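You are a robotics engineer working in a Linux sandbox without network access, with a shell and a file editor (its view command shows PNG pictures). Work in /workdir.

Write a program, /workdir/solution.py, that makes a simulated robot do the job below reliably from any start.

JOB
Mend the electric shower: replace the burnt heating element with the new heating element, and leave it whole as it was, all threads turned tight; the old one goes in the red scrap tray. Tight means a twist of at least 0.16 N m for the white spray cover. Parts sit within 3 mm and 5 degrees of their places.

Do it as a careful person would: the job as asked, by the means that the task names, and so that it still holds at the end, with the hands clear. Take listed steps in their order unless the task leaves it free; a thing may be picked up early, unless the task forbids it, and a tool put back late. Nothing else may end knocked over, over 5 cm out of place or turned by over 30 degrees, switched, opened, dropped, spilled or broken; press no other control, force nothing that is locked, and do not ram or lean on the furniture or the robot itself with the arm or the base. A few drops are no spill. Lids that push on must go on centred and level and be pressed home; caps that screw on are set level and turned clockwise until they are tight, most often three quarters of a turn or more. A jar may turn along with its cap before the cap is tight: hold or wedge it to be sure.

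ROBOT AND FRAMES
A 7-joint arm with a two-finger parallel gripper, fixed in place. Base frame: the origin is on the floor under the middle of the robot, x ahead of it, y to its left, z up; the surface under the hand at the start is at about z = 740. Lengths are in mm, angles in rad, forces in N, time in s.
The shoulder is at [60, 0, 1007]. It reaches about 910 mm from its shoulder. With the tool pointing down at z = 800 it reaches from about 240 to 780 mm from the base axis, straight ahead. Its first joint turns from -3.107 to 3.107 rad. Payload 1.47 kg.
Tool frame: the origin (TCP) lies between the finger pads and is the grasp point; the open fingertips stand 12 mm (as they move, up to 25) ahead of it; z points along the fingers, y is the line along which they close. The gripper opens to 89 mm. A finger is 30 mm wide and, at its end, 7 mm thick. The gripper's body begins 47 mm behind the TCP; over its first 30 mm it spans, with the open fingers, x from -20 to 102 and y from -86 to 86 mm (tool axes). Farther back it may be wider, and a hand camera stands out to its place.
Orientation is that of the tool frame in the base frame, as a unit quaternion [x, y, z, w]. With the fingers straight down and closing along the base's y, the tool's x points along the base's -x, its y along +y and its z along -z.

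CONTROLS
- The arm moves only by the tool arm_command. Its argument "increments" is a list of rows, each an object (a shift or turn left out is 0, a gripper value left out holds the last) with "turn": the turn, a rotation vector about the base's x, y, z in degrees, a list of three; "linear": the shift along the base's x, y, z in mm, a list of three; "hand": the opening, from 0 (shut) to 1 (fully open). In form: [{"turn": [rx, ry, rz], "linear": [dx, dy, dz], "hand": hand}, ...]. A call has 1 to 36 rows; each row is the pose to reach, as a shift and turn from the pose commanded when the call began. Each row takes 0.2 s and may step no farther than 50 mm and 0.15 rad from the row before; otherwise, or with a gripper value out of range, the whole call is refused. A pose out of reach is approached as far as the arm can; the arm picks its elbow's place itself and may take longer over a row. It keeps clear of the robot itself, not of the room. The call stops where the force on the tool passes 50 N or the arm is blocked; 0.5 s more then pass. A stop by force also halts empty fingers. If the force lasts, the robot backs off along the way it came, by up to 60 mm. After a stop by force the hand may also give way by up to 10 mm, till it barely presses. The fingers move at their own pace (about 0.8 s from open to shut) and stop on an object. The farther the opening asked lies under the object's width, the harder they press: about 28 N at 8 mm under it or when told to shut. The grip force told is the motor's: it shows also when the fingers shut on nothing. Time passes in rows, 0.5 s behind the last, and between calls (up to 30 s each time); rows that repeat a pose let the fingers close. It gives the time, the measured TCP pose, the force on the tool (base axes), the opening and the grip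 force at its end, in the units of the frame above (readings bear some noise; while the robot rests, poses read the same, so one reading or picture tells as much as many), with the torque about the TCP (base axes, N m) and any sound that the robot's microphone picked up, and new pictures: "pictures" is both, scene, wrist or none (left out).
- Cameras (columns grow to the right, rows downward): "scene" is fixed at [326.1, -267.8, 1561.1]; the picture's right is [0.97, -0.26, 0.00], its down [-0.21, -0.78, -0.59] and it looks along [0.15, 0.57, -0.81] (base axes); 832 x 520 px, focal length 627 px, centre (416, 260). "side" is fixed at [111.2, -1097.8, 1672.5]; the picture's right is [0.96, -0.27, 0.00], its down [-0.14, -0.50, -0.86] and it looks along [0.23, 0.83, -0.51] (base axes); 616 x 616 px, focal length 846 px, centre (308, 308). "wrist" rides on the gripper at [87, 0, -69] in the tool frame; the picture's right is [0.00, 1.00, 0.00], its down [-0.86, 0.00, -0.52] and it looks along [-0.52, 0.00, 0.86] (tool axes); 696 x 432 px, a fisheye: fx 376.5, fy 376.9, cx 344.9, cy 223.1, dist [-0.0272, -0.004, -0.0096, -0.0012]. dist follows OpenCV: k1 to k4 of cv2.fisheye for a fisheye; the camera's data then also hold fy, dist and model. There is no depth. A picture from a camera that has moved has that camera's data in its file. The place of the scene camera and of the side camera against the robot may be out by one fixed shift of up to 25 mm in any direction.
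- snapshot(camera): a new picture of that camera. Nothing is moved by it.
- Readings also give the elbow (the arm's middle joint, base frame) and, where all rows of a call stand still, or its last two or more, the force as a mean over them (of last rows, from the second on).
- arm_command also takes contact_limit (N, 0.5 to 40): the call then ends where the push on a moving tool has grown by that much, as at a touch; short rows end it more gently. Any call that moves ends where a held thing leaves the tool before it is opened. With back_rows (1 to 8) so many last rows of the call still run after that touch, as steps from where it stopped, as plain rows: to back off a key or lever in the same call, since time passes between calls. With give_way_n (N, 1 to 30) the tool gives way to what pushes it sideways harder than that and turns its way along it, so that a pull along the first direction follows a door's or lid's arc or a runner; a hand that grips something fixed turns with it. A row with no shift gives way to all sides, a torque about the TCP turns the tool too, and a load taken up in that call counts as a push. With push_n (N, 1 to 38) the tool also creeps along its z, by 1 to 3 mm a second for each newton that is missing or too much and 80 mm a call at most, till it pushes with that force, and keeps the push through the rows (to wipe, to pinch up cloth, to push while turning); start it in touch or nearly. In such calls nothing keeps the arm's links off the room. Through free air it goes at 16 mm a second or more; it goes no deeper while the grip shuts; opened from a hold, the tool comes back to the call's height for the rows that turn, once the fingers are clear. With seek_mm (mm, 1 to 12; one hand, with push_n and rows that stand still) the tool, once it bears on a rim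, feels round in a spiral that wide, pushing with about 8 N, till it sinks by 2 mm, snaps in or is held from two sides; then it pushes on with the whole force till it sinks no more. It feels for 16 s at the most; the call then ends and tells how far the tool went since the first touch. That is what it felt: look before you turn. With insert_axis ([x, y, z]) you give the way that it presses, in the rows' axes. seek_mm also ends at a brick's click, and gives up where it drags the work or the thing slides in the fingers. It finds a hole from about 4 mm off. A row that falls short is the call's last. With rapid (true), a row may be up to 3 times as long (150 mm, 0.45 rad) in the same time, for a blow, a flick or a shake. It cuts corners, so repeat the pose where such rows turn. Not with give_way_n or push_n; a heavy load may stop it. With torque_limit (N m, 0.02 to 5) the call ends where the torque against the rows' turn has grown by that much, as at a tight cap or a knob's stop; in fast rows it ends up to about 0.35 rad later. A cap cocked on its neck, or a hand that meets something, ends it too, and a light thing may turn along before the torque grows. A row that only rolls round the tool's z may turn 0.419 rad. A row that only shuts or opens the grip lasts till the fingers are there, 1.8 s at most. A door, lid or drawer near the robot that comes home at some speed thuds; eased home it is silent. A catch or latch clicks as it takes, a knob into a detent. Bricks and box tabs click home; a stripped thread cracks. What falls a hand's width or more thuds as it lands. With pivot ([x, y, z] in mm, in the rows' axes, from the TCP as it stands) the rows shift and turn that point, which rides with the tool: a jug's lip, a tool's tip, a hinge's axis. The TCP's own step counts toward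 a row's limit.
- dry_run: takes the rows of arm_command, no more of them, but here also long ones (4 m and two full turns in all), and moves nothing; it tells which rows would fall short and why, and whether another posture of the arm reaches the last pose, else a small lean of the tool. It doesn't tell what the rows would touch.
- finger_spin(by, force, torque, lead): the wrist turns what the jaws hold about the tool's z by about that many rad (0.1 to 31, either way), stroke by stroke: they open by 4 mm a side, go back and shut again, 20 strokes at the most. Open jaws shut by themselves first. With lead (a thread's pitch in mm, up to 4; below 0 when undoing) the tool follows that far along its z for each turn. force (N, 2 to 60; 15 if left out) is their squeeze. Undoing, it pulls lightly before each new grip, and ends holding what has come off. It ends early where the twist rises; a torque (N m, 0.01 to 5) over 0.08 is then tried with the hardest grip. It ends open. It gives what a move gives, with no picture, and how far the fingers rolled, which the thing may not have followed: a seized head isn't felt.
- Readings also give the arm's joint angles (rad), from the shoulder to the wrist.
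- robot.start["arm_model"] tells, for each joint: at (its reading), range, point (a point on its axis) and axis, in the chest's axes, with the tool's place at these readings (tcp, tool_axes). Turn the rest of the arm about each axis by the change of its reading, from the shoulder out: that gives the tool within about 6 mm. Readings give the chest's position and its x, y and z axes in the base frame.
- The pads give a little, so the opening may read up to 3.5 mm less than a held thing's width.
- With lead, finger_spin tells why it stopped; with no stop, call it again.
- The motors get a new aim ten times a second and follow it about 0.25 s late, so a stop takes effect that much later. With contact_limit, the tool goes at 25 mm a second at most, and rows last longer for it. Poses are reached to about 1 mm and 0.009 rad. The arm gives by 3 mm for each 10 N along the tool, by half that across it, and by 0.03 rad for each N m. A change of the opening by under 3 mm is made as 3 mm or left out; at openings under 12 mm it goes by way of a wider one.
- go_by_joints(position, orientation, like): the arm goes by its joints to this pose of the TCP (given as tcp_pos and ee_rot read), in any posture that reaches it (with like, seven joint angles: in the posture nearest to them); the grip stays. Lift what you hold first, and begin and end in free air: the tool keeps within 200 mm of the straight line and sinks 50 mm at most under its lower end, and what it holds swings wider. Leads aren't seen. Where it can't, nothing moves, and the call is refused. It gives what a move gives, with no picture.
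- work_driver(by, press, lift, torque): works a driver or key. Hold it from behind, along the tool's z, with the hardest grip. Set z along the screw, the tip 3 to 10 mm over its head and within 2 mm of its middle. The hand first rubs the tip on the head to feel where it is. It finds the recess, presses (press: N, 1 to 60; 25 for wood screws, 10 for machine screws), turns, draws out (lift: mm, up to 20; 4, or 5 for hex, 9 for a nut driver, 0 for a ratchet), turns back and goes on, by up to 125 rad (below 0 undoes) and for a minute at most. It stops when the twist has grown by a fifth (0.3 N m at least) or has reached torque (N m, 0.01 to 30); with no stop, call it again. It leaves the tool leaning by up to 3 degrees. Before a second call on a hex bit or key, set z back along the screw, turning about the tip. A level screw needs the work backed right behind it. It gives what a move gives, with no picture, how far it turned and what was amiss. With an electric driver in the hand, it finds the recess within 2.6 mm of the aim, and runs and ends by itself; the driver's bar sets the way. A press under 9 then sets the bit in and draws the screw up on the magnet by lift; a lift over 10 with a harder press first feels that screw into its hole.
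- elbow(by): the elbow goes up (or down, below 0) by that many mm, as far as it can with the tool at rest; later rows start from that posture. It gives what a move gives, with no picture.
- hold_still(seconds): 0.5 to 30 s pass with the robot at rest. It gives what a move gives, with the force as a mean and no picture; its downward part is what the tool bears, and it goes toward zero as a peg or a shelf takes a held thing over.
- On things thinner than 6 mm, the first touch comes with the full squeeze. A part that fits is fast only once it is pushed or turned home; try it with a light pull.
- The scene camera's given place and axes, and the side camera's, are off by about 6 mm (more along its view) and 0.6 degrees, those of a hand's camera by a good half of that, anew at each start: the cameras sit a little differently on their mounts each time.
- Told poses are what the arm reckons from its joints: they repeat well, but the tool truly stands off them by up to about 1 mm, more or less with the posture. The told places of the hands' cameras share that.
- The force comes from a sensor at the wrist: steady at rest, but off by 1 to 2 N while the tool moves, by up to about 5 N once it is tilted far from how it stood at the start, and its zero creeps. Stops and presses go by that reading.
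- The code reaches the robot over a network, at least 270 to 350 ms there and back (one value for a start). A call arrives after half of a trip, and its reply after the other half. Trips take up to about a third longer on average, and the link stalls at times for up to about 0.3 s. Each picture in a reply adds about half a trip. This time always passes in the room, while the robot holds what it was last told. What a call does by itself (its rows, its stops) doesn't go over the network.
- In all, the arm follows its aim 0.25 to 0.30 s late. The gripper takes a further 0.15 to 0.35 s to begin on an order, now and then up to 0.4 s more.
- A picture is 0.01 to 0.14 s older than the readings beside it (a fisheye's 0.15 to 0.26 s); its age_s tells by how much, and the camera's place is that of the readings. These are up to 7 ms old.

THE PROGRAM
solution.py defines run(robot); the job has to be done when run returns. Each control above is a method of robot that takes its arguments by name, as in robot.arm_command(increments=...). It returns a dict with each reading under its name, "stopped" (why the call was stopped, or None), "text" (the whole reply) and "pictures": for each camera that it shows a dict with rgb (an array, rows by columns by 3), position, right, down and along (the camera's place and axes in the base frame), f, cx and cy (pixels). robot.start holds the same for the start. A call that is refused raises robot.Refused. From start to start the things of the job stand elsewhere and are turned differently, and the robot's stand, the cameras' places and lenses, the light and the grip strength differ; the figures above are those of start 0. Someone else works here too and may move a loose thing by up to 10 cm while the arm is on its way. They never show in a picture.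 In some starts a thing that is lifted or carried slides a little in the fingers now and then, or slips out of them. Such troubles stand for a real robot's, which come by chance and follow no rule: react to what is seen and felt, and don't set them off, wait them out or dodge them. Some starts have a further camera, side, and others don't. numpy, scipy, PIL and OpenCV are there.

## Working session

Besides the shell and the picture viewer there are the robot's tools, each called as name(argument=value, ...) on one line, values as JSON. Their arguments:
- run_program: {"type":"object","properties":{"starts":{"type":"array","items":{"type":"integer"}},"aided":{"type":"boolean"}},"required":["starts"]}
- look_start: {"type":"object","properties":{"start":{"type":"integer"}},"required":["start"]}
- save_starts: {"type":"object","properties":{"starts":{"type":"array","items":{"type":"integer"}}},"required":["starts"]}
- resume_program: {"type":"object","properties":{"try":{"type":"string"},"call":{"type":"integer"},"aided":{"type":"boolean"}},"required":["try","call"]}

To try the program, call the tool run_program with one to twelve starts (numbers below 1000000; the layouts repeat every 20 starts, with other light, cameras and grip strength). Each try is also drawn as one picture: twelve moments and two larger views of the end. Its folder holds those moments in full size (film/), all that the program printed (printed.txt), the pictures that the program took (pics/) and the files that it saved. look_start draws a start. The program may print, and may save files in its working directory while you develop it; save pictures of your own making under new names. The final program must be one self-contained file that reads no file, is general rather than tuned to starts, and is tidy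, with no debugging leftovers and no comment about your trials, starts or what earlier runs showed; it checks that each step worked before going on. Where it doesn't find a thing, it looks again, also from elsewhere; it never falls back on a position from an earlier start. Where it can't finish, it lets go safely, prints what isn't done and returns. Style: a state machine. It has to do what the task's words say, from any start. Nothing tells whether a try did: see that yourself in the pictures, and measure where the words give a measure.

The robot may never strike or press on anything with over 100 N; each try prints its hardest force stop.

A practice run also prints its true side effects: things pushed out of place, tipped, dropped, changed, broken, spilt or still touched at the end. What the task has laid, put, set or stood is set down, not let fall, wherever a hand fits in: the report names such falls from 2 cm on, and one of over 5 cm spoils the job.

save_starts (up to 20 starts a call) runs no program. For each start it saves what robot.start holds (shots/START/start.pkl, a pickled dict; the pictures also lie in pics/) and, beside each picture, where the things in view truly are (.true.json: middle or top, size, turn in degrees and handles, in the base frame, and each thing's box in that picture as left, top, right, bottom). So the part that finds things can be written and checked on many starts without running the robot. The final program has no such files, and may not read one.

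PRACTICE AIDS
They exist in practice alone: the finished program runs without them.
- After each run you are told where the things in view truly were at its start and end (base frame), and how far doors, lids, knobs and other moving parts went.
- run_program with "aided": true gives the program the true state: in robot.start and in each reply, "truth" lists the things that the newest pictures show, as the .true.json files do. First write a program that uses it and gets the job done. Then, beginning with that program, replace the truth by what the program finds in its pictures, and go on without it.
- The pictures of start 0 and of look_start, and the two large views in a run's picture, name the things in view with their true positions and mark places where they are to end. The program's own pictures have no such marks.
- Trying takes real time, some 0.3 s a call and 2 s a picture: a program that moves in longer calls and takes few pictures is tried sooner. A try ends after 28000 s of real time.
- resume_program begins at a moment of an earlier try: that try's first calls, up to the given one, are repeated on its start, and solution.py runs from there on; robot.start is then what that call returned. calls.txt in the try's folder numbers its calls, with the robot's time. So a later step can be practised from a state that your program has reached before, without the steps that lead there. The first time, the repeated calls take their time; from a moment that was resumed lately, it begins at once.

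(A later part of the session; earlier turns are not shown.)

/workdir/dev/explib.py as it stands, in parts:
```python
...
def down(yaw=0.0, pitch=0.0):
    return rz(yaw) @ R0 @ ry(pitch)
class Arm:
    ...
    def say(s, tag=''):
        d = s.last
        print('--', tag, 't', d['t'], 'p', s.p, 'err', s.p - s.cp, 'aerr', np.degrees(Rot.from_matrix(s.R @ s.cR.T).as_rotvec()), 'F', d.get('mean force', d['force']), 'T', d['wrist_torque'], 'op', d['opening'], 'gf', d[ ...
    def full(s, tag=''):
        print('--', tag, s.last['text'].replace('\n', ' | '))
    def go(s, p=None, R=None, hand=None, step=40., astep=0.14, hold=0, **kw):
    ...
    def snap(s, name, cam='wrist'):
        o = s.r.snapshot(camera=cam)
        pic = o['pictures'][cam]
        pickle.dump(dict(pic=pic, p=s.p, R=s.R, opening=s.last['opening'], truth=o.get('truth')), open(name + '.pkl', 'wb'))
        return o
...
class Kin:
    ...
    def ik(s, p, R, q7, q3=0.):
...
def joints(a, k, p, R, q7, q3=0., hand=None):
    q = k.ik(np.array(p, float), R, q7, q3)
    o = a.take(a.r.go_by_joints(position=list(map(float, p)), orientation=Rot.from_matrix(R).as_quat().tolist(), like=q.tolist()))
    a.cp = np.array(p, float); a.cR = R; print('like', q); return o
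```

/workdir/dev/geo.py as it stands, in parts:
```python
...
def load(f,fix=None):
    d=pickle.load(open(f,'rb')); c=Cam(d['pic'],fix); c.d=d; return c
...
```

View /workdir/tmp/b.png

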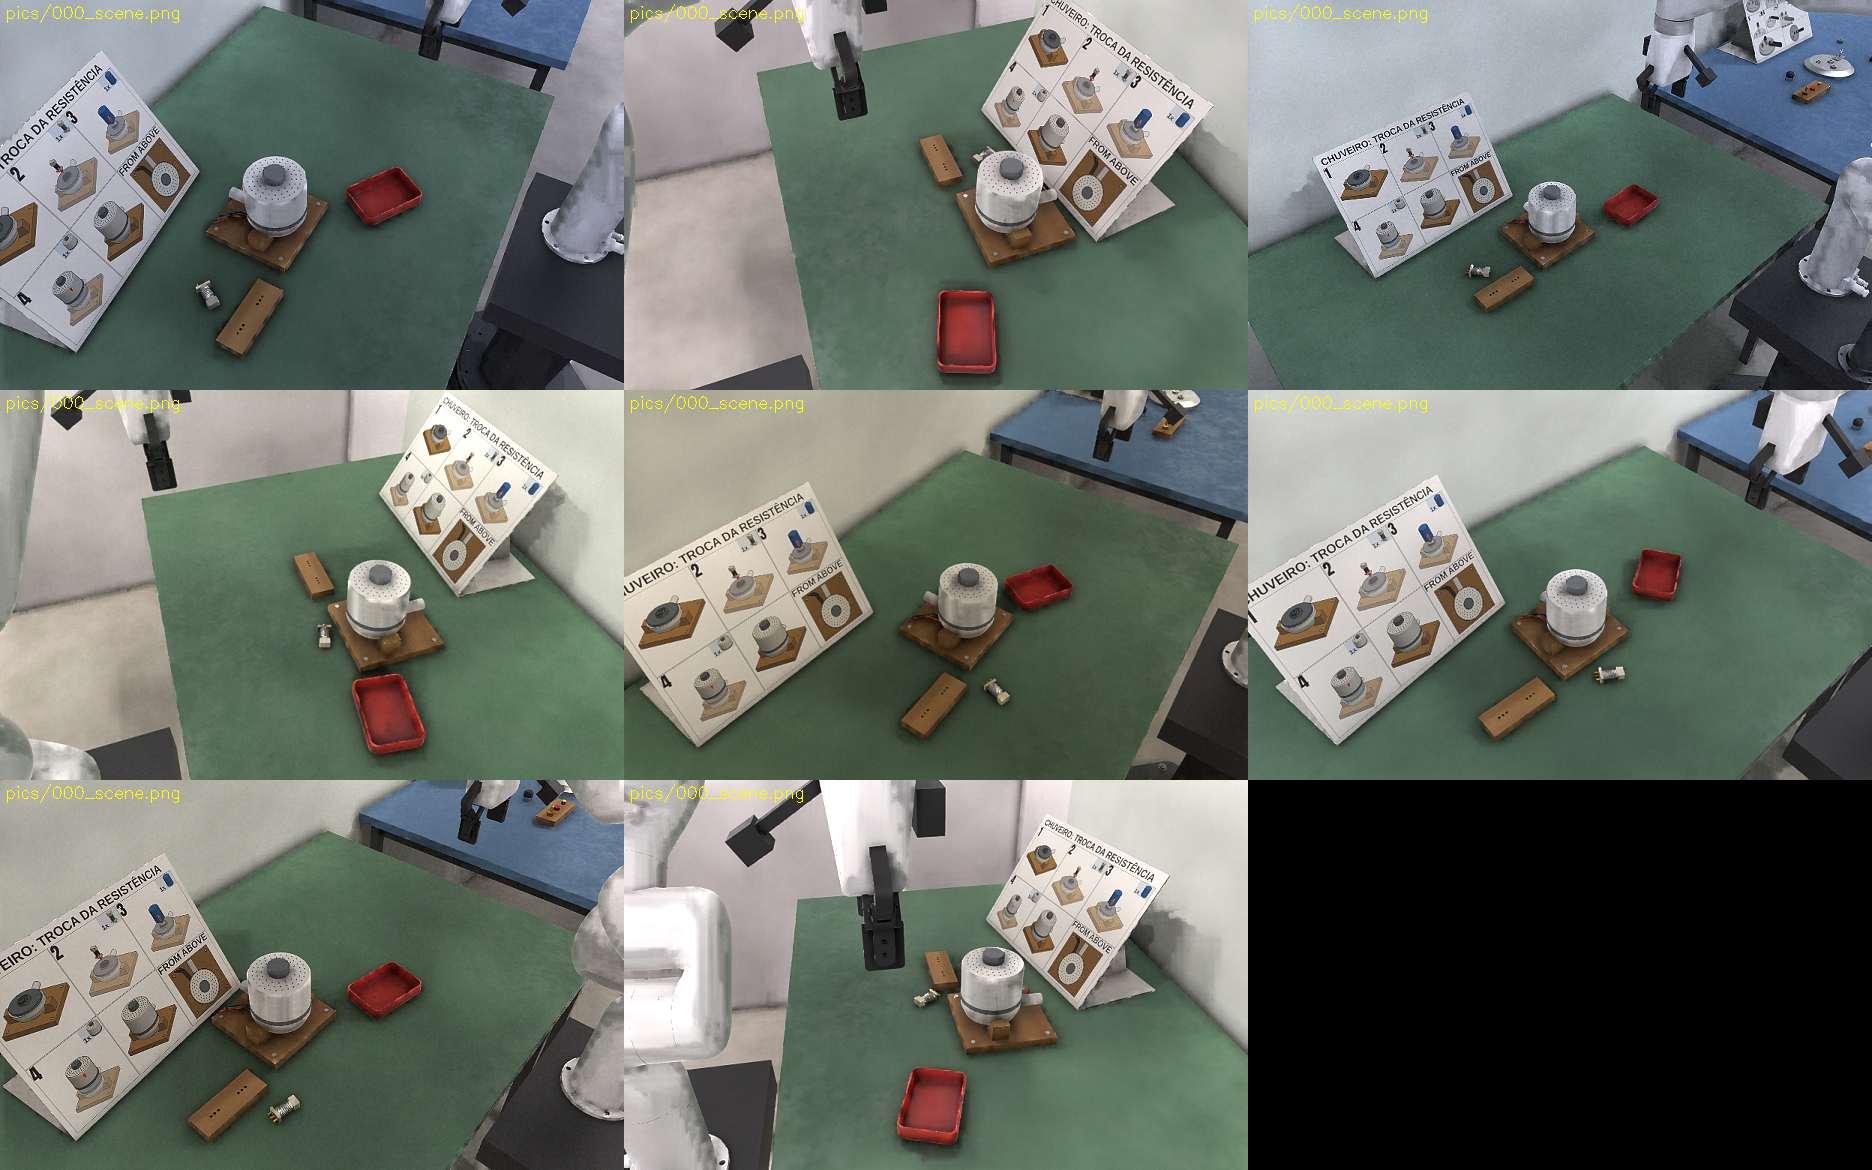

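View /workdir/tmp/c.png

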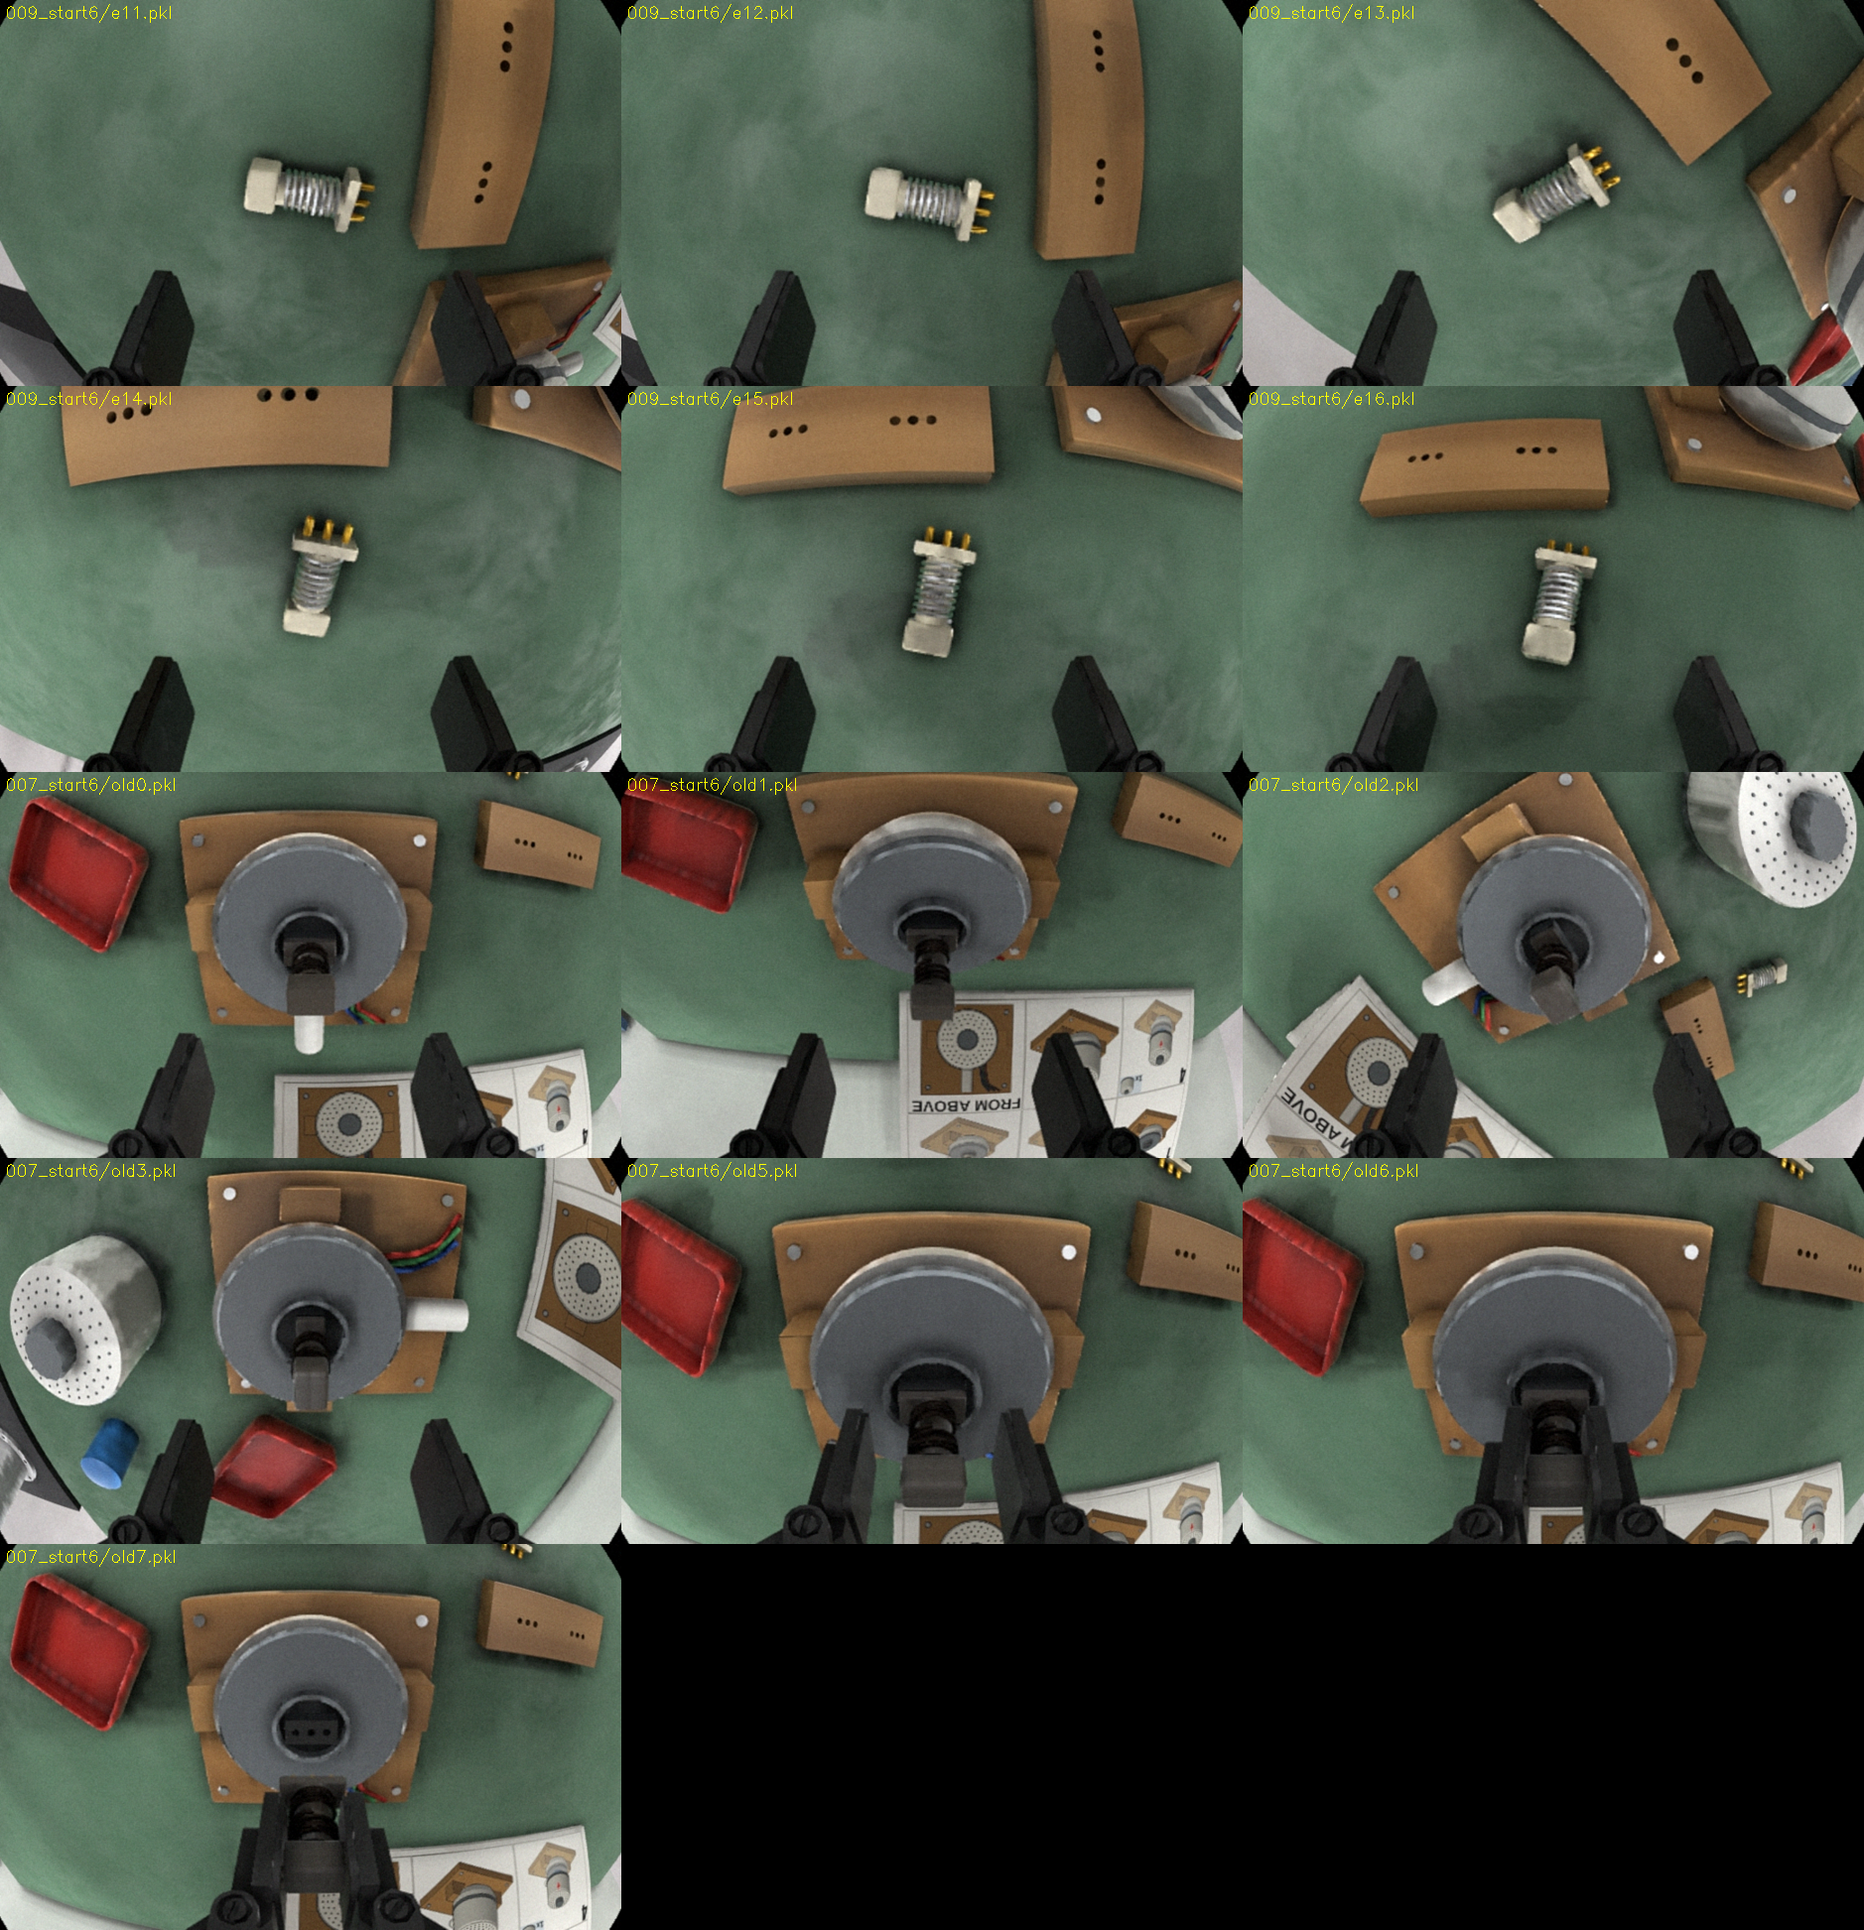

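```bash
cd /workdir/dev; python3 - <<'E'
import pickle,json,glob,numpy as np
L={}
for i in range(20):
    d=pickle.load(open(f'/workdir/shots/{i}/start.pkl','rb'))
    T={}
    for f in glob.glob(f'/workdir/shots/{i}/pics/*.true.json'):
        for t in json.load(open(f))['things']: T[t['name']]=t
    L[i]=T
    c=T['white spray cover']['centre']; e=T.get('new heating element',{}); tr=T['red scrap tray']; lf=T.get('leaflet',{})
    print(i,'sh',c[:2],'el',e.get('centre'),e.get('yaw'),e.get('tilt'),e.get('foot_top_z'),'r',round(np.hypot(*e['centre'][:2])) if e else None,'tray',tr['top'][:2],tr['yaw'],'chest',d['chest position'])
pickle.dump(L,open('layouts.pkl','wb'))
print(d['arm_model'])
E
tail -8 ../runs/007_start6/calls.txt; tail -12 ../runs/007_start6/printed.txt | cut -c1-330; cat ../runs/007_start6/solution.py | tail -32
```

```text
0 sh [570.0, 150.0] el [483.0, 226.0, 754.0] -98.0 105 [738.0, 770.0] r 533 tray [458.0, 16.0] -60.0 chest [-0.0, -0.0, 1007.1]
1 sh [570.0, 350.0] el [618.0, 488.0, 749.0] 41.0 90 [740.0, 758.0] r 787 tray [441.0, 206.0] -123.0 chest [-0.0, 0.2, 1007.0]
110 257.9 s arm_command
111 259.4 s arm_command
112 260.8 s arm_command
113 262.3 s arm_command
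114 263.8 s arm_command
115 265.3 s arm_command
116 265.6 s snapshot
117 266.0 s snapshot
{'name': 'burnt heating element', 'centre': [570.0, 250.0, 844.0], 'size': [26.0, 18.0, 54.0], 'yaw': -90.0, 'tilt': 0, 'foot_top_z': [817.0, 871.0]}
-- pull t 257.9 p [570.6 250.6 868.9] err [0.6 0.6 0.9] aerr [-0.11 -0.23 -0.11] F [-0.25, 0.0, 0.02] T [0.02, -0.05, 0.01] op 19.7 gf 27.3 q [-0.538, 1.276, 1.599, 1.674, -1.278, 1.567, -2.0] STOP None 
{'name': 'burnt heating element', 'centre': [570.0, 250.0, 846.0], 'size': [26.0, 18.0, 54.0], 'yaw': -90.0, 'tilt': 0, 'foot_top_z': [819.0, 873.0]}
-- pull t 259.4 p [570.8 250.3 871.1] err [0.8 0.3 1.1] aerr [-0.11 -0.23 -0.11] F [-0.27, -0.05, -0.38] T [0.02, -0.03, 0.01] op 19.7 gf 27.8 q [-0.538, 1.272, 1.602, 1.67, -1.274, 1.571, -2.002] STOP None 
{'name': 'burnt heating element', 'centre': [570.0, 250.0, 848.0], 'size': [26.0, 18.0, 54.0], 'yaw': -90.0, 'tilt': 0, 'foot_top_z': [821.0, 875.0]}
-- pull t 260.8 p [570.8 250.3 873. ] err [0.8 0.3 1. ] aerr [-0.11 -0.23 -0.11] F [-0.19, -0.13, -0.48] T [0.04, 0.0, 0.0] op 19.7 gf 27.9 q [-0.538, 1.269, 1.604, 1.67, -1.271, 1.573, -2.002] STOP None 
{'name': 'burnt heating element', 'centre': [570.0, 250.0, 850.0], 'size': [26.0, 18.0, 54.0], 'yaw': -90.0, 'tilt': 0, 'foot_top_z': [823.0, 877.0]}
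-- pull t 262.3 p [570.7 250.4 874.9] err [0.7 0.4 0.9] aerr [-0.11 -0.23 -0.11] F [-0.25, -0.22, -0.41] T [0.03, -0.06, 0.01] op 19.7 gf 27.9 q [-0.538, 1.265, 1.606, 1.667, -1.269, 1.574, -2.004] STOP None 
{'name': 'burnt heating element', 'centre': [570.0, 250.0, 852.0], 'size': [26.0, 18.0, 54.0], 'yaw': -90.0, 'tilt': 0, 'foot_top_z': [825.0, 879.0]}
-- pull t 263.8 p [570.4 250.5 877. ] err [0.4 0.5 1. ] aerr [-0.11 -0.23 -0.11] F [-0.16, -0.24, -0.63] T [0.03, -0.05, 0.0] op 19.7 gf 27.8 q [-0.538, 1.264, 1.609, 1.665, -1.265, 1.578, -2.004] STOP None 
{'name': 'burnt heating element', 'centre': [570.0, 250.0, 854.0], 'size': [26.0, 18.0, 54.0], 'yaw': -90.0, 'tilt': 0, 'foot_top_z': [827.0, 881.0]}
[{'name': 'new heating element', 'centre': [434.0, 400.0, 749.0], 'size': [26.0, 18.0, 54.0], 'yaw': -102.0, 'tilt': 90, 'foot_top_z': [740.0, 758.0]}, {'name': 'blue chamber cup', 'centre': [359.0, 89.0, 771.0], 'size': [50.0, 49.0, 62.0], 'yaw': -85.0, 'tilt': 0, 'foot_top_z': [740.0, 802.0]}, {'name': 'white spray cover', 'ce
    def sync(s): s.cp = s.p.copy(); s.cR = s.R.copy()
    def grip(s, w): return s.go(hand=w, hold=2)
    def snap(s, name, cam='wrist'):
        o = s.r.snapshot(camera=cam)
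        pic = o['pictures'][cam]
        pickle.dump(dict(pic=pic, p=s.p, R=s.R, opening=s.last['opening'], truth=o.get('truth')), open(name + '.pkl', 'wb'))
        return o
def truth(d, name):
    for t in d.get('truth', []):
        if t['name'] == name: return t
def cam_pose(target, dist, yaw, tiltcam):
    """tool pose so that the wrist camera looks at target from dist, camera axis tilted by tiltcam from straight down"""
    R = down(yaw, 31.0 - tiltcam)
    a = R @ np.array([-0.515, 0, 0.857])
    return np.array(target) - a * dist - R @ np.array([87, 0, -69.]), R
def run(robot):
    a = Arm(robot)
    a.go([570,250,960]); a.say(); a.snap('c0')
    a.go([360,90,960]); a.go([360,90,830]); a.go([360,90,780],contact_limit=4,hold=2); a.say('down')
    a.go(hand=75,hold=2); a.go([360,90,960]); a.snap('c1')
    c=np.array([570,250,830.])
    for i,(yaw,tc,d) in enumerate([(0,31,160),(0,55,170),(60,31,160),(-90,31,160)]):
        p,R = cam_pose(c, d, yaw, tc)
        a.go(p+[0,0,30],R);a.go(p+[0,0,10],R,hold=2); a.say('old'); o=a.snap(f'old{i}')
    print(o['truth'])
    a.go([570,250,900],down(0),hand=45); a.go([570,250,860],hold=2,contact_limit=10); a.say(); a.snap('old5')
    a.go(hand=0,hold=2); a.say('grip'); a.snap('old6')
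    for k in range(8):
        a.go(a.cp+[0,0,2],hold=2); a.say('pull'); print(truth(a.last,'burnt heating element'))
        if a.last['force'][2]<-30: break
    a.go(a.cp+[0,0,30],hold=2); a.snap('old7')
    o=a.snap('t2s','scene'); print(o['truth'])Traceback (most recent call last):
  File "<stdin>", line 10, in <module>
KeyError: 'top'
```

```bash
cd /workdir/dev; python3 - <<'E'
import pickle,json,glob,numpy as np
L={}
for i in range(20):
    d=pickle.load(open(f'/workdir/shots/{i}/start.pkl','rb'))
    T={}
    for f in glob.glob(f'/workdir/shots/{i}/pics/*.true.json'):
        for t in json.load(open(f))['things']: T[t['name']]=t
    L[i]=T
    c=T['white spray cover']['centre']; e=T.get('new heating element',{}); tr=T['red scrap tray']; lf=T.get('leaflet',{})
    print(i,'sh',c[1],'el',e.get('centre'),e.get('yaw'),e.get('tilt'),'r',round(np.hypot(*e['centre'][:2])) if e else None,'tray',tr.get('top',tr.get('centre'))[:2],tr['yaw'],'leaf',lf.get('centre'),lf.get('yaw'))
pickle.dump(L,open('layouts.pkl','wb'))
print(d['arm_model'])
E
```

```text
0 sh 150.0 el [483.0, 226.0, 754.0] -98.0 105 r 533 tray [458.0, 16.0] -60.0 leaf None None
1 sh 350.0 el [618.0, 488.0, 749.0] 41.0 90 r 787 tray [441.0, 206.0] -123.0 leaf None None
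2 sh 250.0 el [470.0, 303.0, 749.0] -178.0 90 r 559 tray [484.0, 68.0] -55.0 leaf None None
3 sh 400.0 el [578.0, 621.0, 749.0] 125.0 90 r 848 tray [397.0, 313.0] -105.0 leaf None None
4 sh -350.0 el [449.0, -140.0, 749.0] 102.0 90 r 470 tray [448.0, -526.0] -101.0 leaf [763.0, -21.0, 873.0] -96.0
5 sh 250.0 el [432.0, 463.0, 749.0] 164.0 90 r 633 tray [531.0, -6.0] -58.0 leaf None None
6 sh 250.0 el [434.0, 400.0, 749.0] -102.0 90 r 590 tray [527.0, 59.0] -125.0 leaf None None
7 sh 300.0 el [618.0, 399.0, 749.0] 88.0 90 r 736 tray [559.0, 86.0] -123.0 leaf None None
8 sh 350.0 el [472.0, 357.0, 749.0] 151.0 90 r 592 tray [593.0, 170.0] -79.0 leaf None None
9 sh 50.0 el [541.0, 152.0, 749.0] 85.0 90 r 562 tray [626.0, -150.0] -75.0 leaf None None
10 sh 350.0 el [525.0, 455.0, 749.0] -87.0 90 r 695 tray [402.0, 239.0] -116.0 leaf None None
11 sh 300.0 el [444.0, 453.0, 749.0] 71.0 90 r 634 tray [461.0, 107.0] -122.0 leaf None None
12 sh 250.0 el [599.0, 438.0, 749.0] -119.0 90 r 742 tray [417.0, 95.0] -122.0 leaf None None
13 sh 350.0 el [604.0, 521.0, 749.0] -71.0 90 r 798 tray [419.0, 161.0] -111.0 leaf None None
14 sh 400.0 el [594.0, 604.0, 749.0] -46.0 90 r 847 tray [521.0, 170.0] -87.0 leaf None None
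15 sh 300.0 el [473.0, 317.0, 749.0] -19.0 90 r 569 tray [509.0, 115.0] -99.0 leaf None None
16 sh 250.0 el [437.0, 349.0, 749.0] -108.0 90 r 559 tray [505.0, 56.0] -119.0 leaf None None
17 sh 350.0 el [457.0, 364.0, 749.0] -32.0 90 r 584 tray [580.0, 101.0] -57.0 leaf None None
18 sh 250.0 el [435.0, 387.0, 749.0] -11.0 90 r 582 tray [471.0, 55.0] -100.0 leaf None None
19 sh 250.0 el [464.0, 341.0, 749.0] -61.0 90 r 576 tray [425.0, 50.0] -110.0 leaf None None
{'at': [-1.63485, -0.82257, 0.67614, 1.92283, 0.50039, 1.8778, 2.16944], 'range': [[-3.05433, 3.05433], [-2.02458, 2.05949], [-3.05433, 3.05433], [-0.05236, 3.15905], [-3.05433, 3.05433], [-1.65806, 3.10669], [-3.05433, 3.05433]], 'point': [[60.0, 0.0, 0.0], [60.0, 0.0, 0.0], [73.7, 214.3, 199.3], [104.7, 184.4, 229.3], [308.2, -47.1, 397.6], [308.2, -47.1, 397.6], [351.0, -110.0, 300.5]], 'axis': [[0.0, 0.0, 1.0], [0.998, -0.064, 0.0], [0.0469, 0.7314, 0.6803], [0.8057, 0.3749, -0.4586], [0.5381, -0.7869, 0.302], [0.8257, 0.564, -0.0015], [-0.0013, -0.0007, -1.0]], 'slides': [False, False, False, False, False, False, False], 'tcp': [350.8, -110.1, 150.7], 'tool_axes': [[-1.0, -0.0006, 0.0013], [-0.0006, 1.0, -0.0007], [-0.0013, -0.0007, -1.0]]}
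```

```bash
cd /workdir/dev; cat > ik1.py <<'E'
import pickle,numpy as np
from explib import *
d=pickle.load(open('/workdir/shots/6/start.pkl','rb')); k=Kin(d)
al=55
def ins(y,al):
    b=np.radians(90-al); z=np.array([np.sin(b),0,-np.cos(b)]); x=np.array([-np.cos(b),0,-np.sin(b)]); R=np.c_[x,np.cross(z,x),z]
    return np.array([570,y,819])-R@[19.1,0,60.4],R
for y in (-350,0,50,150,250,400):
    p,R=ins(y,al)
    for q3 in (-.6,-.3,0,.3,.6):
        for q7 in (-2.7,2.7):
            q=k.ik(p,R,q7,q3)
            if q is not None and (q>k.lim[:,0]).all() and (q<k.lim[:,1]).all(): print(y,q3,q)
E
python3 ik1.py
```

```text
-350 -0.6 [-0.14  0.4  -0.6   2.01  1.19  0.62  1.54]
-350 -0.3 [-0.4   0.35 -0.3   2.02  1.07  0.53  1.6 ]
-350 0 [-0.67  0.33  0.    2.03  0.95  0.45  1.66]
-350 0.3 [-0.95  0.34  0.3   2.05  0.8   0.39  1.75]
-350 0.6 [-1.24  0.38  0.6   2.08  0.59  0.32  1.9 ]
50 -0.6 [ 0.56  0.03 -0.6   2.53 -0.97 -0.04 -2.2 ]
50 -0.3 [ 0.26  0.03 -0.3   2.52 -1.01 -0.04 -2.16]
50 0 [-0.05  0.03  0.    2.52 -1.04 -0.03 -2.13]
50 0.3 [-0.35  0.03  0.3   2.51 -1.08 -0.02 -2.11]
50 0.6 [-0.65  0.04  0.6   2.51 -1.12 -0.01 -2.07]
150 -0.6 [ 0.82  0.08 -0.6   2.43 -1.06  0.1  -1.87]
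150 -0.3 [ 0.52  0.07 -0.3   2.42 -1.11  0.12 -1.83]
150 0 [ 0.22  0.07  0.    2.41 -1.15  0.14 -1.81]
150 0.3 [-0.07  0.08  0.3   2.41 -1.19  0.16 -1.78]
150 0.6 [-0.37  0.09  0.6   2.4  -1.23  0.18 -1.76]
250 -0.6 [ 1.06  0.2  -0.6   2.29 -0.87  0.21 -1.83]
250 -0.3 [ 0.76  0.18 -0.3   2.27 -0.99  0.26 -1.75]
250 0 [ 0.47  0.17  0.    2.26 -1.07  0.3  -1.7 ]
250 0.3 [ 0.18  0.18  0.3   2.25 -1.14  0.35 -1.65]
250 0.6 [-0.1   0.21  0.6   2.24 -1.21  0.4  -1.61]
400 -0.6 [ 1.3   0.49 -0.6   1.94 -0.44  0.39 -1.95]
400 -0.3 [ 1.02  0.44 -0.3   1.91 -0.71  0.46 -1.77]
400 0 [ 0.76  0.42  0.    1.89 -0.89  0.53 -1.67]
400 0.3 [ 0.5   0.44  0.3   1.88 -1.04  0.62 -1.59]
400 0.6 [ 0.25  0.5   0.6   1.86 -1.19  0.72 -1.53]
```

```bash
cd /workdir/dev; cat > e3.py <<'E'
def frame(z, x):
    z=np.array(z,float); x=np.array(x,float); return np.c_[x,np.cross(z,x),z]
def best(k,p,R):
    out=[]
    for q7 in (-2.2,0,2.2):
        q=k.ik(np.array(p,float),R,q7,0.)
        if q is not None and (q>k.lim[:,0]).all() and (q<k.lim[:,1]).all(): out.append((np.abs(q[[4,6]]).max(),q7))
    return min(out)[1]
def run(robot):
    a = Arm(robot); k=Kin(robot.start)
    a.go(a.cp+[0,0,60]); a.say()
    a.go([527,59,960]); a.say()
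    R=down(0,35)
    print(R)
    joints(a,k,[527,59,900],R,best(k,[527,59,900],R)); a.say()
    a.go([515,59,810]); a.say(); a.snap('tray0')
    a.go([515,59,760],contact_limit=3,hold=2); a.full('touch'); a.say()
    a.go(hand=40,hold=2); a.say(); a.go(a.cp+[0,0,120]); o=a.snap('tray1'); print(o['truth'])
    al=np.radians(55); hd=np.radians(-12); h=np.array([np.cos(hd),np.sin(hd),0]); up=np.array([0,0,1.])
    R=frame(np.sin(al)*h-np.cos(al)*up, np.cos(al)*h+np.sin(al)*up)
    head=np.array([434,400,740.])-21*h
    p=head+[0,0,1.5]-R@[-15,0,25.7]
    a.go([400,200,980]); a.say()
    joints(a,k,p+[0,0,150],R,best(k,p+[0,0,150],R)); a.say()
    a.go(p+[0,0,40],hand=36,hold=2); a.say(); a.snap('p0')
    a.go(p+[0,0,12],hold=2); a.say(); a.snap('p1')
    a.go(p-[0,0,8],contact_limit=3,hold=2); a.full(); a.say('table'); print('planned',p)
    a.go(a.cp+[0,0,2],hold=2); a.say(); o=a.snap('p2'); print(o['truth'])
    a.go(hand=0,hold=2); a.say('grip'); o=a.snap('p3'); print(o['truth'])
    a.go(a.cp+[0,0,30],hold=2); a.say('lift'); o=a.snap('p4'); print(o['truth'])
    a.go(a.cp+[0,0,170],hold=2); a.say('lift'); o=a.snap('p5'); print(o['truth'])
    b=np.radians(35); R=frame([np.sin(b),0,-np.cos(b)],[-np.cos(b),0,-np.sin(b)])
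    p=np.array([570,250,819.])-R@[19.1,0,60.4]
    joints(a,k,p+[0,0,90],R,best(k,p+[0,0,90],R)); a.say(); o=a.snap('i0'); print(o['truth'])
    a.go(p+[0,0,25],hold=2); a.say(); o=a.snap('i1'); print(o['truth'])
    a.go(p+[0,0,6],hold=2); a.say(); o=a.snap('i2'); print(o['truth'])
    o=a.snap('i2s','scene'); print(o['truth'])
E
cat explib.py e3.py > ../solution.py
```

```text
(no output)
```

resume_program(try="007_start6", call=115, aided=true)

```text
start 6: the program crashed; ended at 305 s after 25 calls; force stops 0; side effects: shower element is still touched; picture: runs/011_start6/film.png
truly, at the start (base frame, mm): new heating element middle [434.0, 400.0, 749.0], turned -102.0 degrees; white spray cover middle [570.0, 250.0, 850.0], turned -90.0 degrees; red scrap tray top [527.0, 59.0, 744.0], turned -125.0 degrees; red scrap tray middle [527.0, 59.0, 754.0], turned -125.0 degrees
truly, at the end (base frame, mm): new heating element middle [434.0, 399.0, 949.0], turned -104.0 degrees; blue chamber cup middle [359.0, 89.0, 771.0], turned -90.0 degrees; white spray cover middle [401.0, 249.0, 787.0], turned 130.0 degrees; burnt heating element middle [513.0, 58.0, 753.0], turned -90.0 degrees; red scrap tray top [527.0, 59.0, 744.0], turned -125.0 degrees; element board middle [510.0, 440.0, 749.0], turned -90.0 degrees; red scrap tray middle [527.0, 59.0, 754.0], turned -125.0 degrees
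 -90.0, 'tilt': 0, 'foot_top_z': [740.0, 758.0]}, {'name': 'red scrap tray', 'centre': [527.0, 59.0, 754.0], 'size': [130.0, 90.0, 28.0], 'yaw': -125.0, 'tilt': 0, 'foot_top_z': [740.0, 768.0]}, {'name': 'leaflet', 'centre': [853.0, 424.0, 873.0], 'size': [420.0, 193.0, 265.0], 'yaw': -91.0, 'tilt': 0, 'foot_top_z': [740.0, 1005.0]}]
-- lift t 303.5 p [400.9 407.  967. ] err [0.  0.  0.2] aerr [ 0.05 -0.01  0.15] F [-0.41, 0.73, 0.32] T [-0.08, -0.02, -0.08] op 20.5 gf 27.6 q [1.164, 0.134, 0.031, 2.103, -1.147, 1.093, 2.082] STOP None 
[{'name': 'new heating element', 'centre': [434.0, 399.0, 949.0], 'size': [26.0, 18.0, 54.0], 'yaw': -104.0, 'tilt': 90, 'foot_top_z': [940.0, 958.0]}, {'name': 'blue chamber cup', 'centre': [359.0, 89.0, 771.0], 'size': [50.0, 49.0, 62.0], 'yaw': -90.0, 'tilt': 0, 'foot_top_z': [740.0, 802.0]}, {'name': 'white spray cover', 'centre': [401.0, 249.0, 787.0], 'size': [113.0, 113.0, 95.0], 'yaw': 130.0, 'tilt': 0, 'foot_top_z': [740.0, 835.0]}, {'name': 'burnt heating element', 'centre': [513.0, 58.0, 753.0], 'size': [26.0, 18.0, 54.0], 'yaw': -90.0, 'tilt': 90, 'foot_top_z': [742.0, 764.0]}, {'name': 'red scrap tray', 'top': [527.0, 59.0, 744.0], 'size': [124.0, 84.0], 'yaw': -125.0}, {'name': 'element board', 'centre': [510.0, 440.0, 749.0], 'size': [130.0, 50.0, 18.0], 'yaw': -90.0, 'tilt': 0, 'foot_top_z': [740.0, 758.0]}, {'name': 'red scrap tray', 'centre': [527.0, 59.0, 754.0], 'size': [130.0, 90.0, 28.0], 'yaw': -125.0, 'tilt': 0, 'foot_top_z': [740.0, 768.0]}]
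Traceback (most recent call last):
  File "solution.py", line 114, in run
    joints(a,k,p+[0,0,90],R,best(k,p+[0,0,90],R)); a.say(); o=a.snap('i0'); print(o['truth'])
    ~~~~~~^^^^^^^^^^^^^^^^^^^^^^^^^^^^^^^^^^^^^^^
  File "solution.py", line 79, in joints
    o = a.take(a.r.go_by_joints(position=list(map(float, p)), orientation=Rot.from_matrix(R).as_quat().tolist(), like=q.tolist()))
               ~~~~~~~~~~~~~~~~^^^^^^^^^^^^^^^^^^^^^^^^^^^^^^^^^^^^^^^^^^^^^^^^^^^^^^^^^^^^^^^^^^^^^^^^^^^^^^^^^^^^^^^^^^^^^^^^^^
Refused: it found no way there; nothing moved
```

```bash
cd /workdir/dev; grep -v '^\[{' ../runs/011_start6/printed.txt | cut -c1-420; python3 mont.py ../runs/011_start6/{tray0,tray1,p0,p1,p2,p3,p4,p5}.pkl -c 3 -s 0.9 -o ../tmp/c.png; cat ../runs/011_start6/calls.txt | tail -30
```

```text
--  t 266.7 p [570.1 250.2 966.6] err [-0.8 -0.6 -0.6] aerr [0. 0. 0.] F [0.1, -0.5, -0.5] T [0.07, 0.01, 0.01] op 19.7 gf 27.8 q [-0.501, 1.136, 1.696, 1.529, -1.14, 1.702, -2.054] STOP None 
--  t 268.6 p [526.4  58.7 959.5] err [-0.6 -0.3 -0.5] aerr [-0.   -0.23  0.11] F [-0.6, -0.2, -0.5] T [0.03, -0.09, 0.0] op 19.7 gf 27.8 q [-1.119, 1.257, 1.909, 1.953, -1.15, 1.747, -2.217] STOP None 
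[[-0.82  0.   -0.57]
 [ 0.    1.    0.  ]
 [ 0.57  0.   -0.82]]
like [ 0.1   0.59  0.    1.42  0.06  1.74 -3.05]
--  t 272.3 p [527.1  59.3 900.1] err [0.1 0.3 0.1] aerr [-0.03  0.02 -0.11] F [0.2, -0.8, -1.2] T [0.12, 0.12, -0.06] op 19.7 gf 27.9 q [0.091, 0.588, 0.007, 1.424, 0.054, 1.738, -3.051] STOP None 
--  t 273.8 p [514.7  59.  809.5] err [-0.3  0.  -0.5] aerr [ 0.11 -0.09 -0.03] F [0.1, -1.0, -0.9] T [0.14, 0.07, -0.07] op 19.7 gf 28.0 q [0.08, 0.654, 0.024, 1.587, 0.045, 1.506, -3.054] STOP None 
-- touch t: 276.4 | tcp_pos: [514.4, 59.2, 786.1] | ee_rot: [0.0, 0.954, 0.0, -0.301] | force: [0.0, -0.7, -0.8] | wrist_torque: [0.1, 0.09, -0.06] | opening: 19.7 | grasp_force: 27.9 | joint angles: [0.075, 0.693, 0.03, 1.595, 0.042, 1.461, -3.054] | elbow: [286.8, 19.1, 1199.2] | joints allow a turn about the tool's z of: [6.283, 0.0] | chest position: [-0.1, 0.1, 1007.0] | chest axes: [[1.0, 0.0, 0.0], [0.0, 1.0, 
--  t 276.4 p [514.4  59.2 786.1] err [0. 0. 0.] aerr [0. 0. 0.] F [0.0, -0.7, -0.8] T [0.1, 0.09, -0.06] op 19.7 gf 27.9 q [0.075, 0.693, 0.03, 1.595, 0.042, 1.461, -3.054] STOP stopped in row 2: the force on the tool changed by as much as was asked; the commanded pose now lies on the row's line, as far along as the tool got 
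--  t 278.3 p [514.6  59.2 786.3] err [0.2 0.  0.2] aerr [ 0.   -0.11  0.  ] F [-0.01, -0.72, -0.77] T [0.11, 0.03, -0.06] op 39.2 gf 0.1 q [0.075, 0.693, 0.03, 1.595, 0.042, 1.461, -3.054] STOP None 
--  t 282.1 p [399.9 199.4 980.3] err [-0.1 -0.6  0.3] aerr [-0.11 -0.22  0.03] F [-0.2, -0.8, -1.3] T [0.13, 0.09, -0.07] op 39.7 gf 0.1 q [0.213, 0.208, 0.195, 1.761, 0.192, 1.74, -2.749] STOP None 
like [ 1.18  0.22  0.    2.13 -1.21  1.04  2.19]
--  t 288.7 p [401.1 407.1 918. ] err [-0.18  0.15 -0.53] aerr [0.16 0.15 0.04] F [0.0, 0.3, 0.0] T [-0.05, -0.02, -0.05] op 39.7 gf 0.0 q [1.145, 0.22, 0.044, 2.128, -1.211, 1.047, 2.197] STOP None 
--  t 290.5 p [401.4 406.6 808.9] err [ 0.12 -0.35  0.37] aerr [ 0.11  0.11 -0.12] F [0.08, 0.94, -0.21] T [-0.1, -0.01, -0.1] op 35.6 gf 0.1 q [1.192, 0.464, -0.024, 2.11, -1.346, 0.956, 2.445] STOP None 
--  t 292.5 p [401.  406.8 780.2] err [-0.28 -0.15 -0.33] aerr [0.16 0.15 0.04] F [-0.1, 0.87, 0.05] T [-0.07, 0.01, -0.06] op 35.6 gf 0.1 q [1.194, 0.538, -0.028, 2.089, -1.379, 0.942, 2.505] STOP None 
--  t: 294.9 | tcp_pos: [400.9, 407.0, 764.8] | ee_rot: [0.883, -0.094, 0.458, 0.048] | force: [-0.6, 0.8, 0.7] | wrist_torque: [-0.11, -0.02, -0.09] | opening: 35.6 | grasp_force: 0.2 | joint angles: [1.196, 0.579, -0.03, 2.073, -1.396, 0.937, 2.536] | elbow: [136.1, 188.9, 1223.9] | joints allow a turn about the tool's z of: [0.524, -5.585] | chest position: [-0.1, 0.1, 1007.0] | chest axes: [[1.0, 0.0, 0.0], [0.0,
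-- table t 294.9 p [400.9 407.  764.8] err [0. 0. 0.] aerr [0. 0. 0.] F [-0.6, 0.8, 0.7] T [-0.11, -0.02, -0.09] op 35.6 gf 0.2 q [1.196, 0.579, -0.03, 2.073, -1.396, 0.937, 2.536] STOP stopped in row 2: the force on the tool changed by as much as was asked; the commanded pose now lies on the row's line, as far along as the tool got 
planned [401.28 406.95 768.53]
--  t 296.3 p [401.  407.1 766.6] err [ 0.1  0.1 -0.2] aerr [ 0.05 -0.01  0.15] F [-0.46, 0.92, 0.1] T [-0.12, -0.08, -0.1] op 35.6 gf 0.0 q [1.194, 0.572, -0.03, 2.075, -1.395, 0.937, 2.534] STOP None 
-- grip t 298.9 p [401.  407.1 766.7] err [ 0.1  0.1 -0.1] aerr [ 0.05 -0.01  0.15] F [-0.42, 1.02, 0.03] T [-0.1, -0.05, -0.1] op 20.5 gf 27.8 q [1.194, 0.572, -0.03, 2.075, -1.395, 0.937, 2.534] STOP None 
-- lift t 300.8 p [401.  406.3 797.2] err [ 0.1 -0.7  0.4] aerr [ 0.05 -0.01  0.15] F [-0.28, 0.58, 0.35] T [-0.08, -0.01, -0.08] op 20.5 gf 27.7 q [1.189, 0.492, -0.021, 2.105, -1.361, 0.953, 2.471] STOP None 
-- lift t 303.5 p [400.9 407.  967. ] err [0.  0.  0.2] aerr [ 0.05 -0.01  0.15] F [-0.41, 0.73, 0.32] T [-0.08, -0.02, -0.08] op 20.5 gf 27.6 q [1.164, 0.134, 0.031, 2.103, -1.147, 1.093, 2.082] STOP None 
Traceback (most recent call last):
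  File "solution.py", line 114, in run
    joints(a,k,p+[0,0,90],R,best(k,p+[0,0,90],R)); a.say(); o=a.snap('i0'); print(o['truth'])
    ~~~~~~^^^^^^^^^^^^^^^^^^^^^^^^^^^^^^^^^^^^^^^
  File "solution.py", line 79, in joints
    o = a.take(a.r.go_by_joints(position=list(map(float, p)), orientation=Rot.from_matrix(R).as_quat().tolist(), like=q.tolist()))
               ~~~~~~~~~~~~~~~~^^^^^^^^^^^^^^^^^^^^^^^^^^^^^^^^^^^^^^^^^^^^^^^^^^^^^^^^^^^^^^^^^^^^^^^^^^^^^^^^^^^^^^^^^^^^^^^^^^
Refused: it found no way there; nothing moved
110 257.9 s arm_command
111 259.4 s arm_command
112 260.8 s arm_command
113 262.3 s arm_command
114 263.8 s arm_command
115 265.4 s arm_command
116 266.7 s arm_command
117 268.6 s arm_command
118 272.3 s go_by_joints
119 273.8 s arm_command
120 274.1 s snapshot
121 276.4 s arm_command
122 278.3 s arm_command
123 279.7 s arm_command
124 280.0 s snapshot
125 282.1 s arm_command
126 288.7 s go_by_joints
127 290.5 s arm_command
128 290.8 s snapshot
129 292.5 s arm_command
130 292.8 s snapshot
131 294.9 s arm_command
132 296.3 s arm_command
133 296.6 s snapshot
134 298.9 s arm_command
135 299.2 s snapshot
136 300.8 s arm_command
137 301.1 s snapshot
138 303.5 s arm_command
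139 303.8 s snapshot
```

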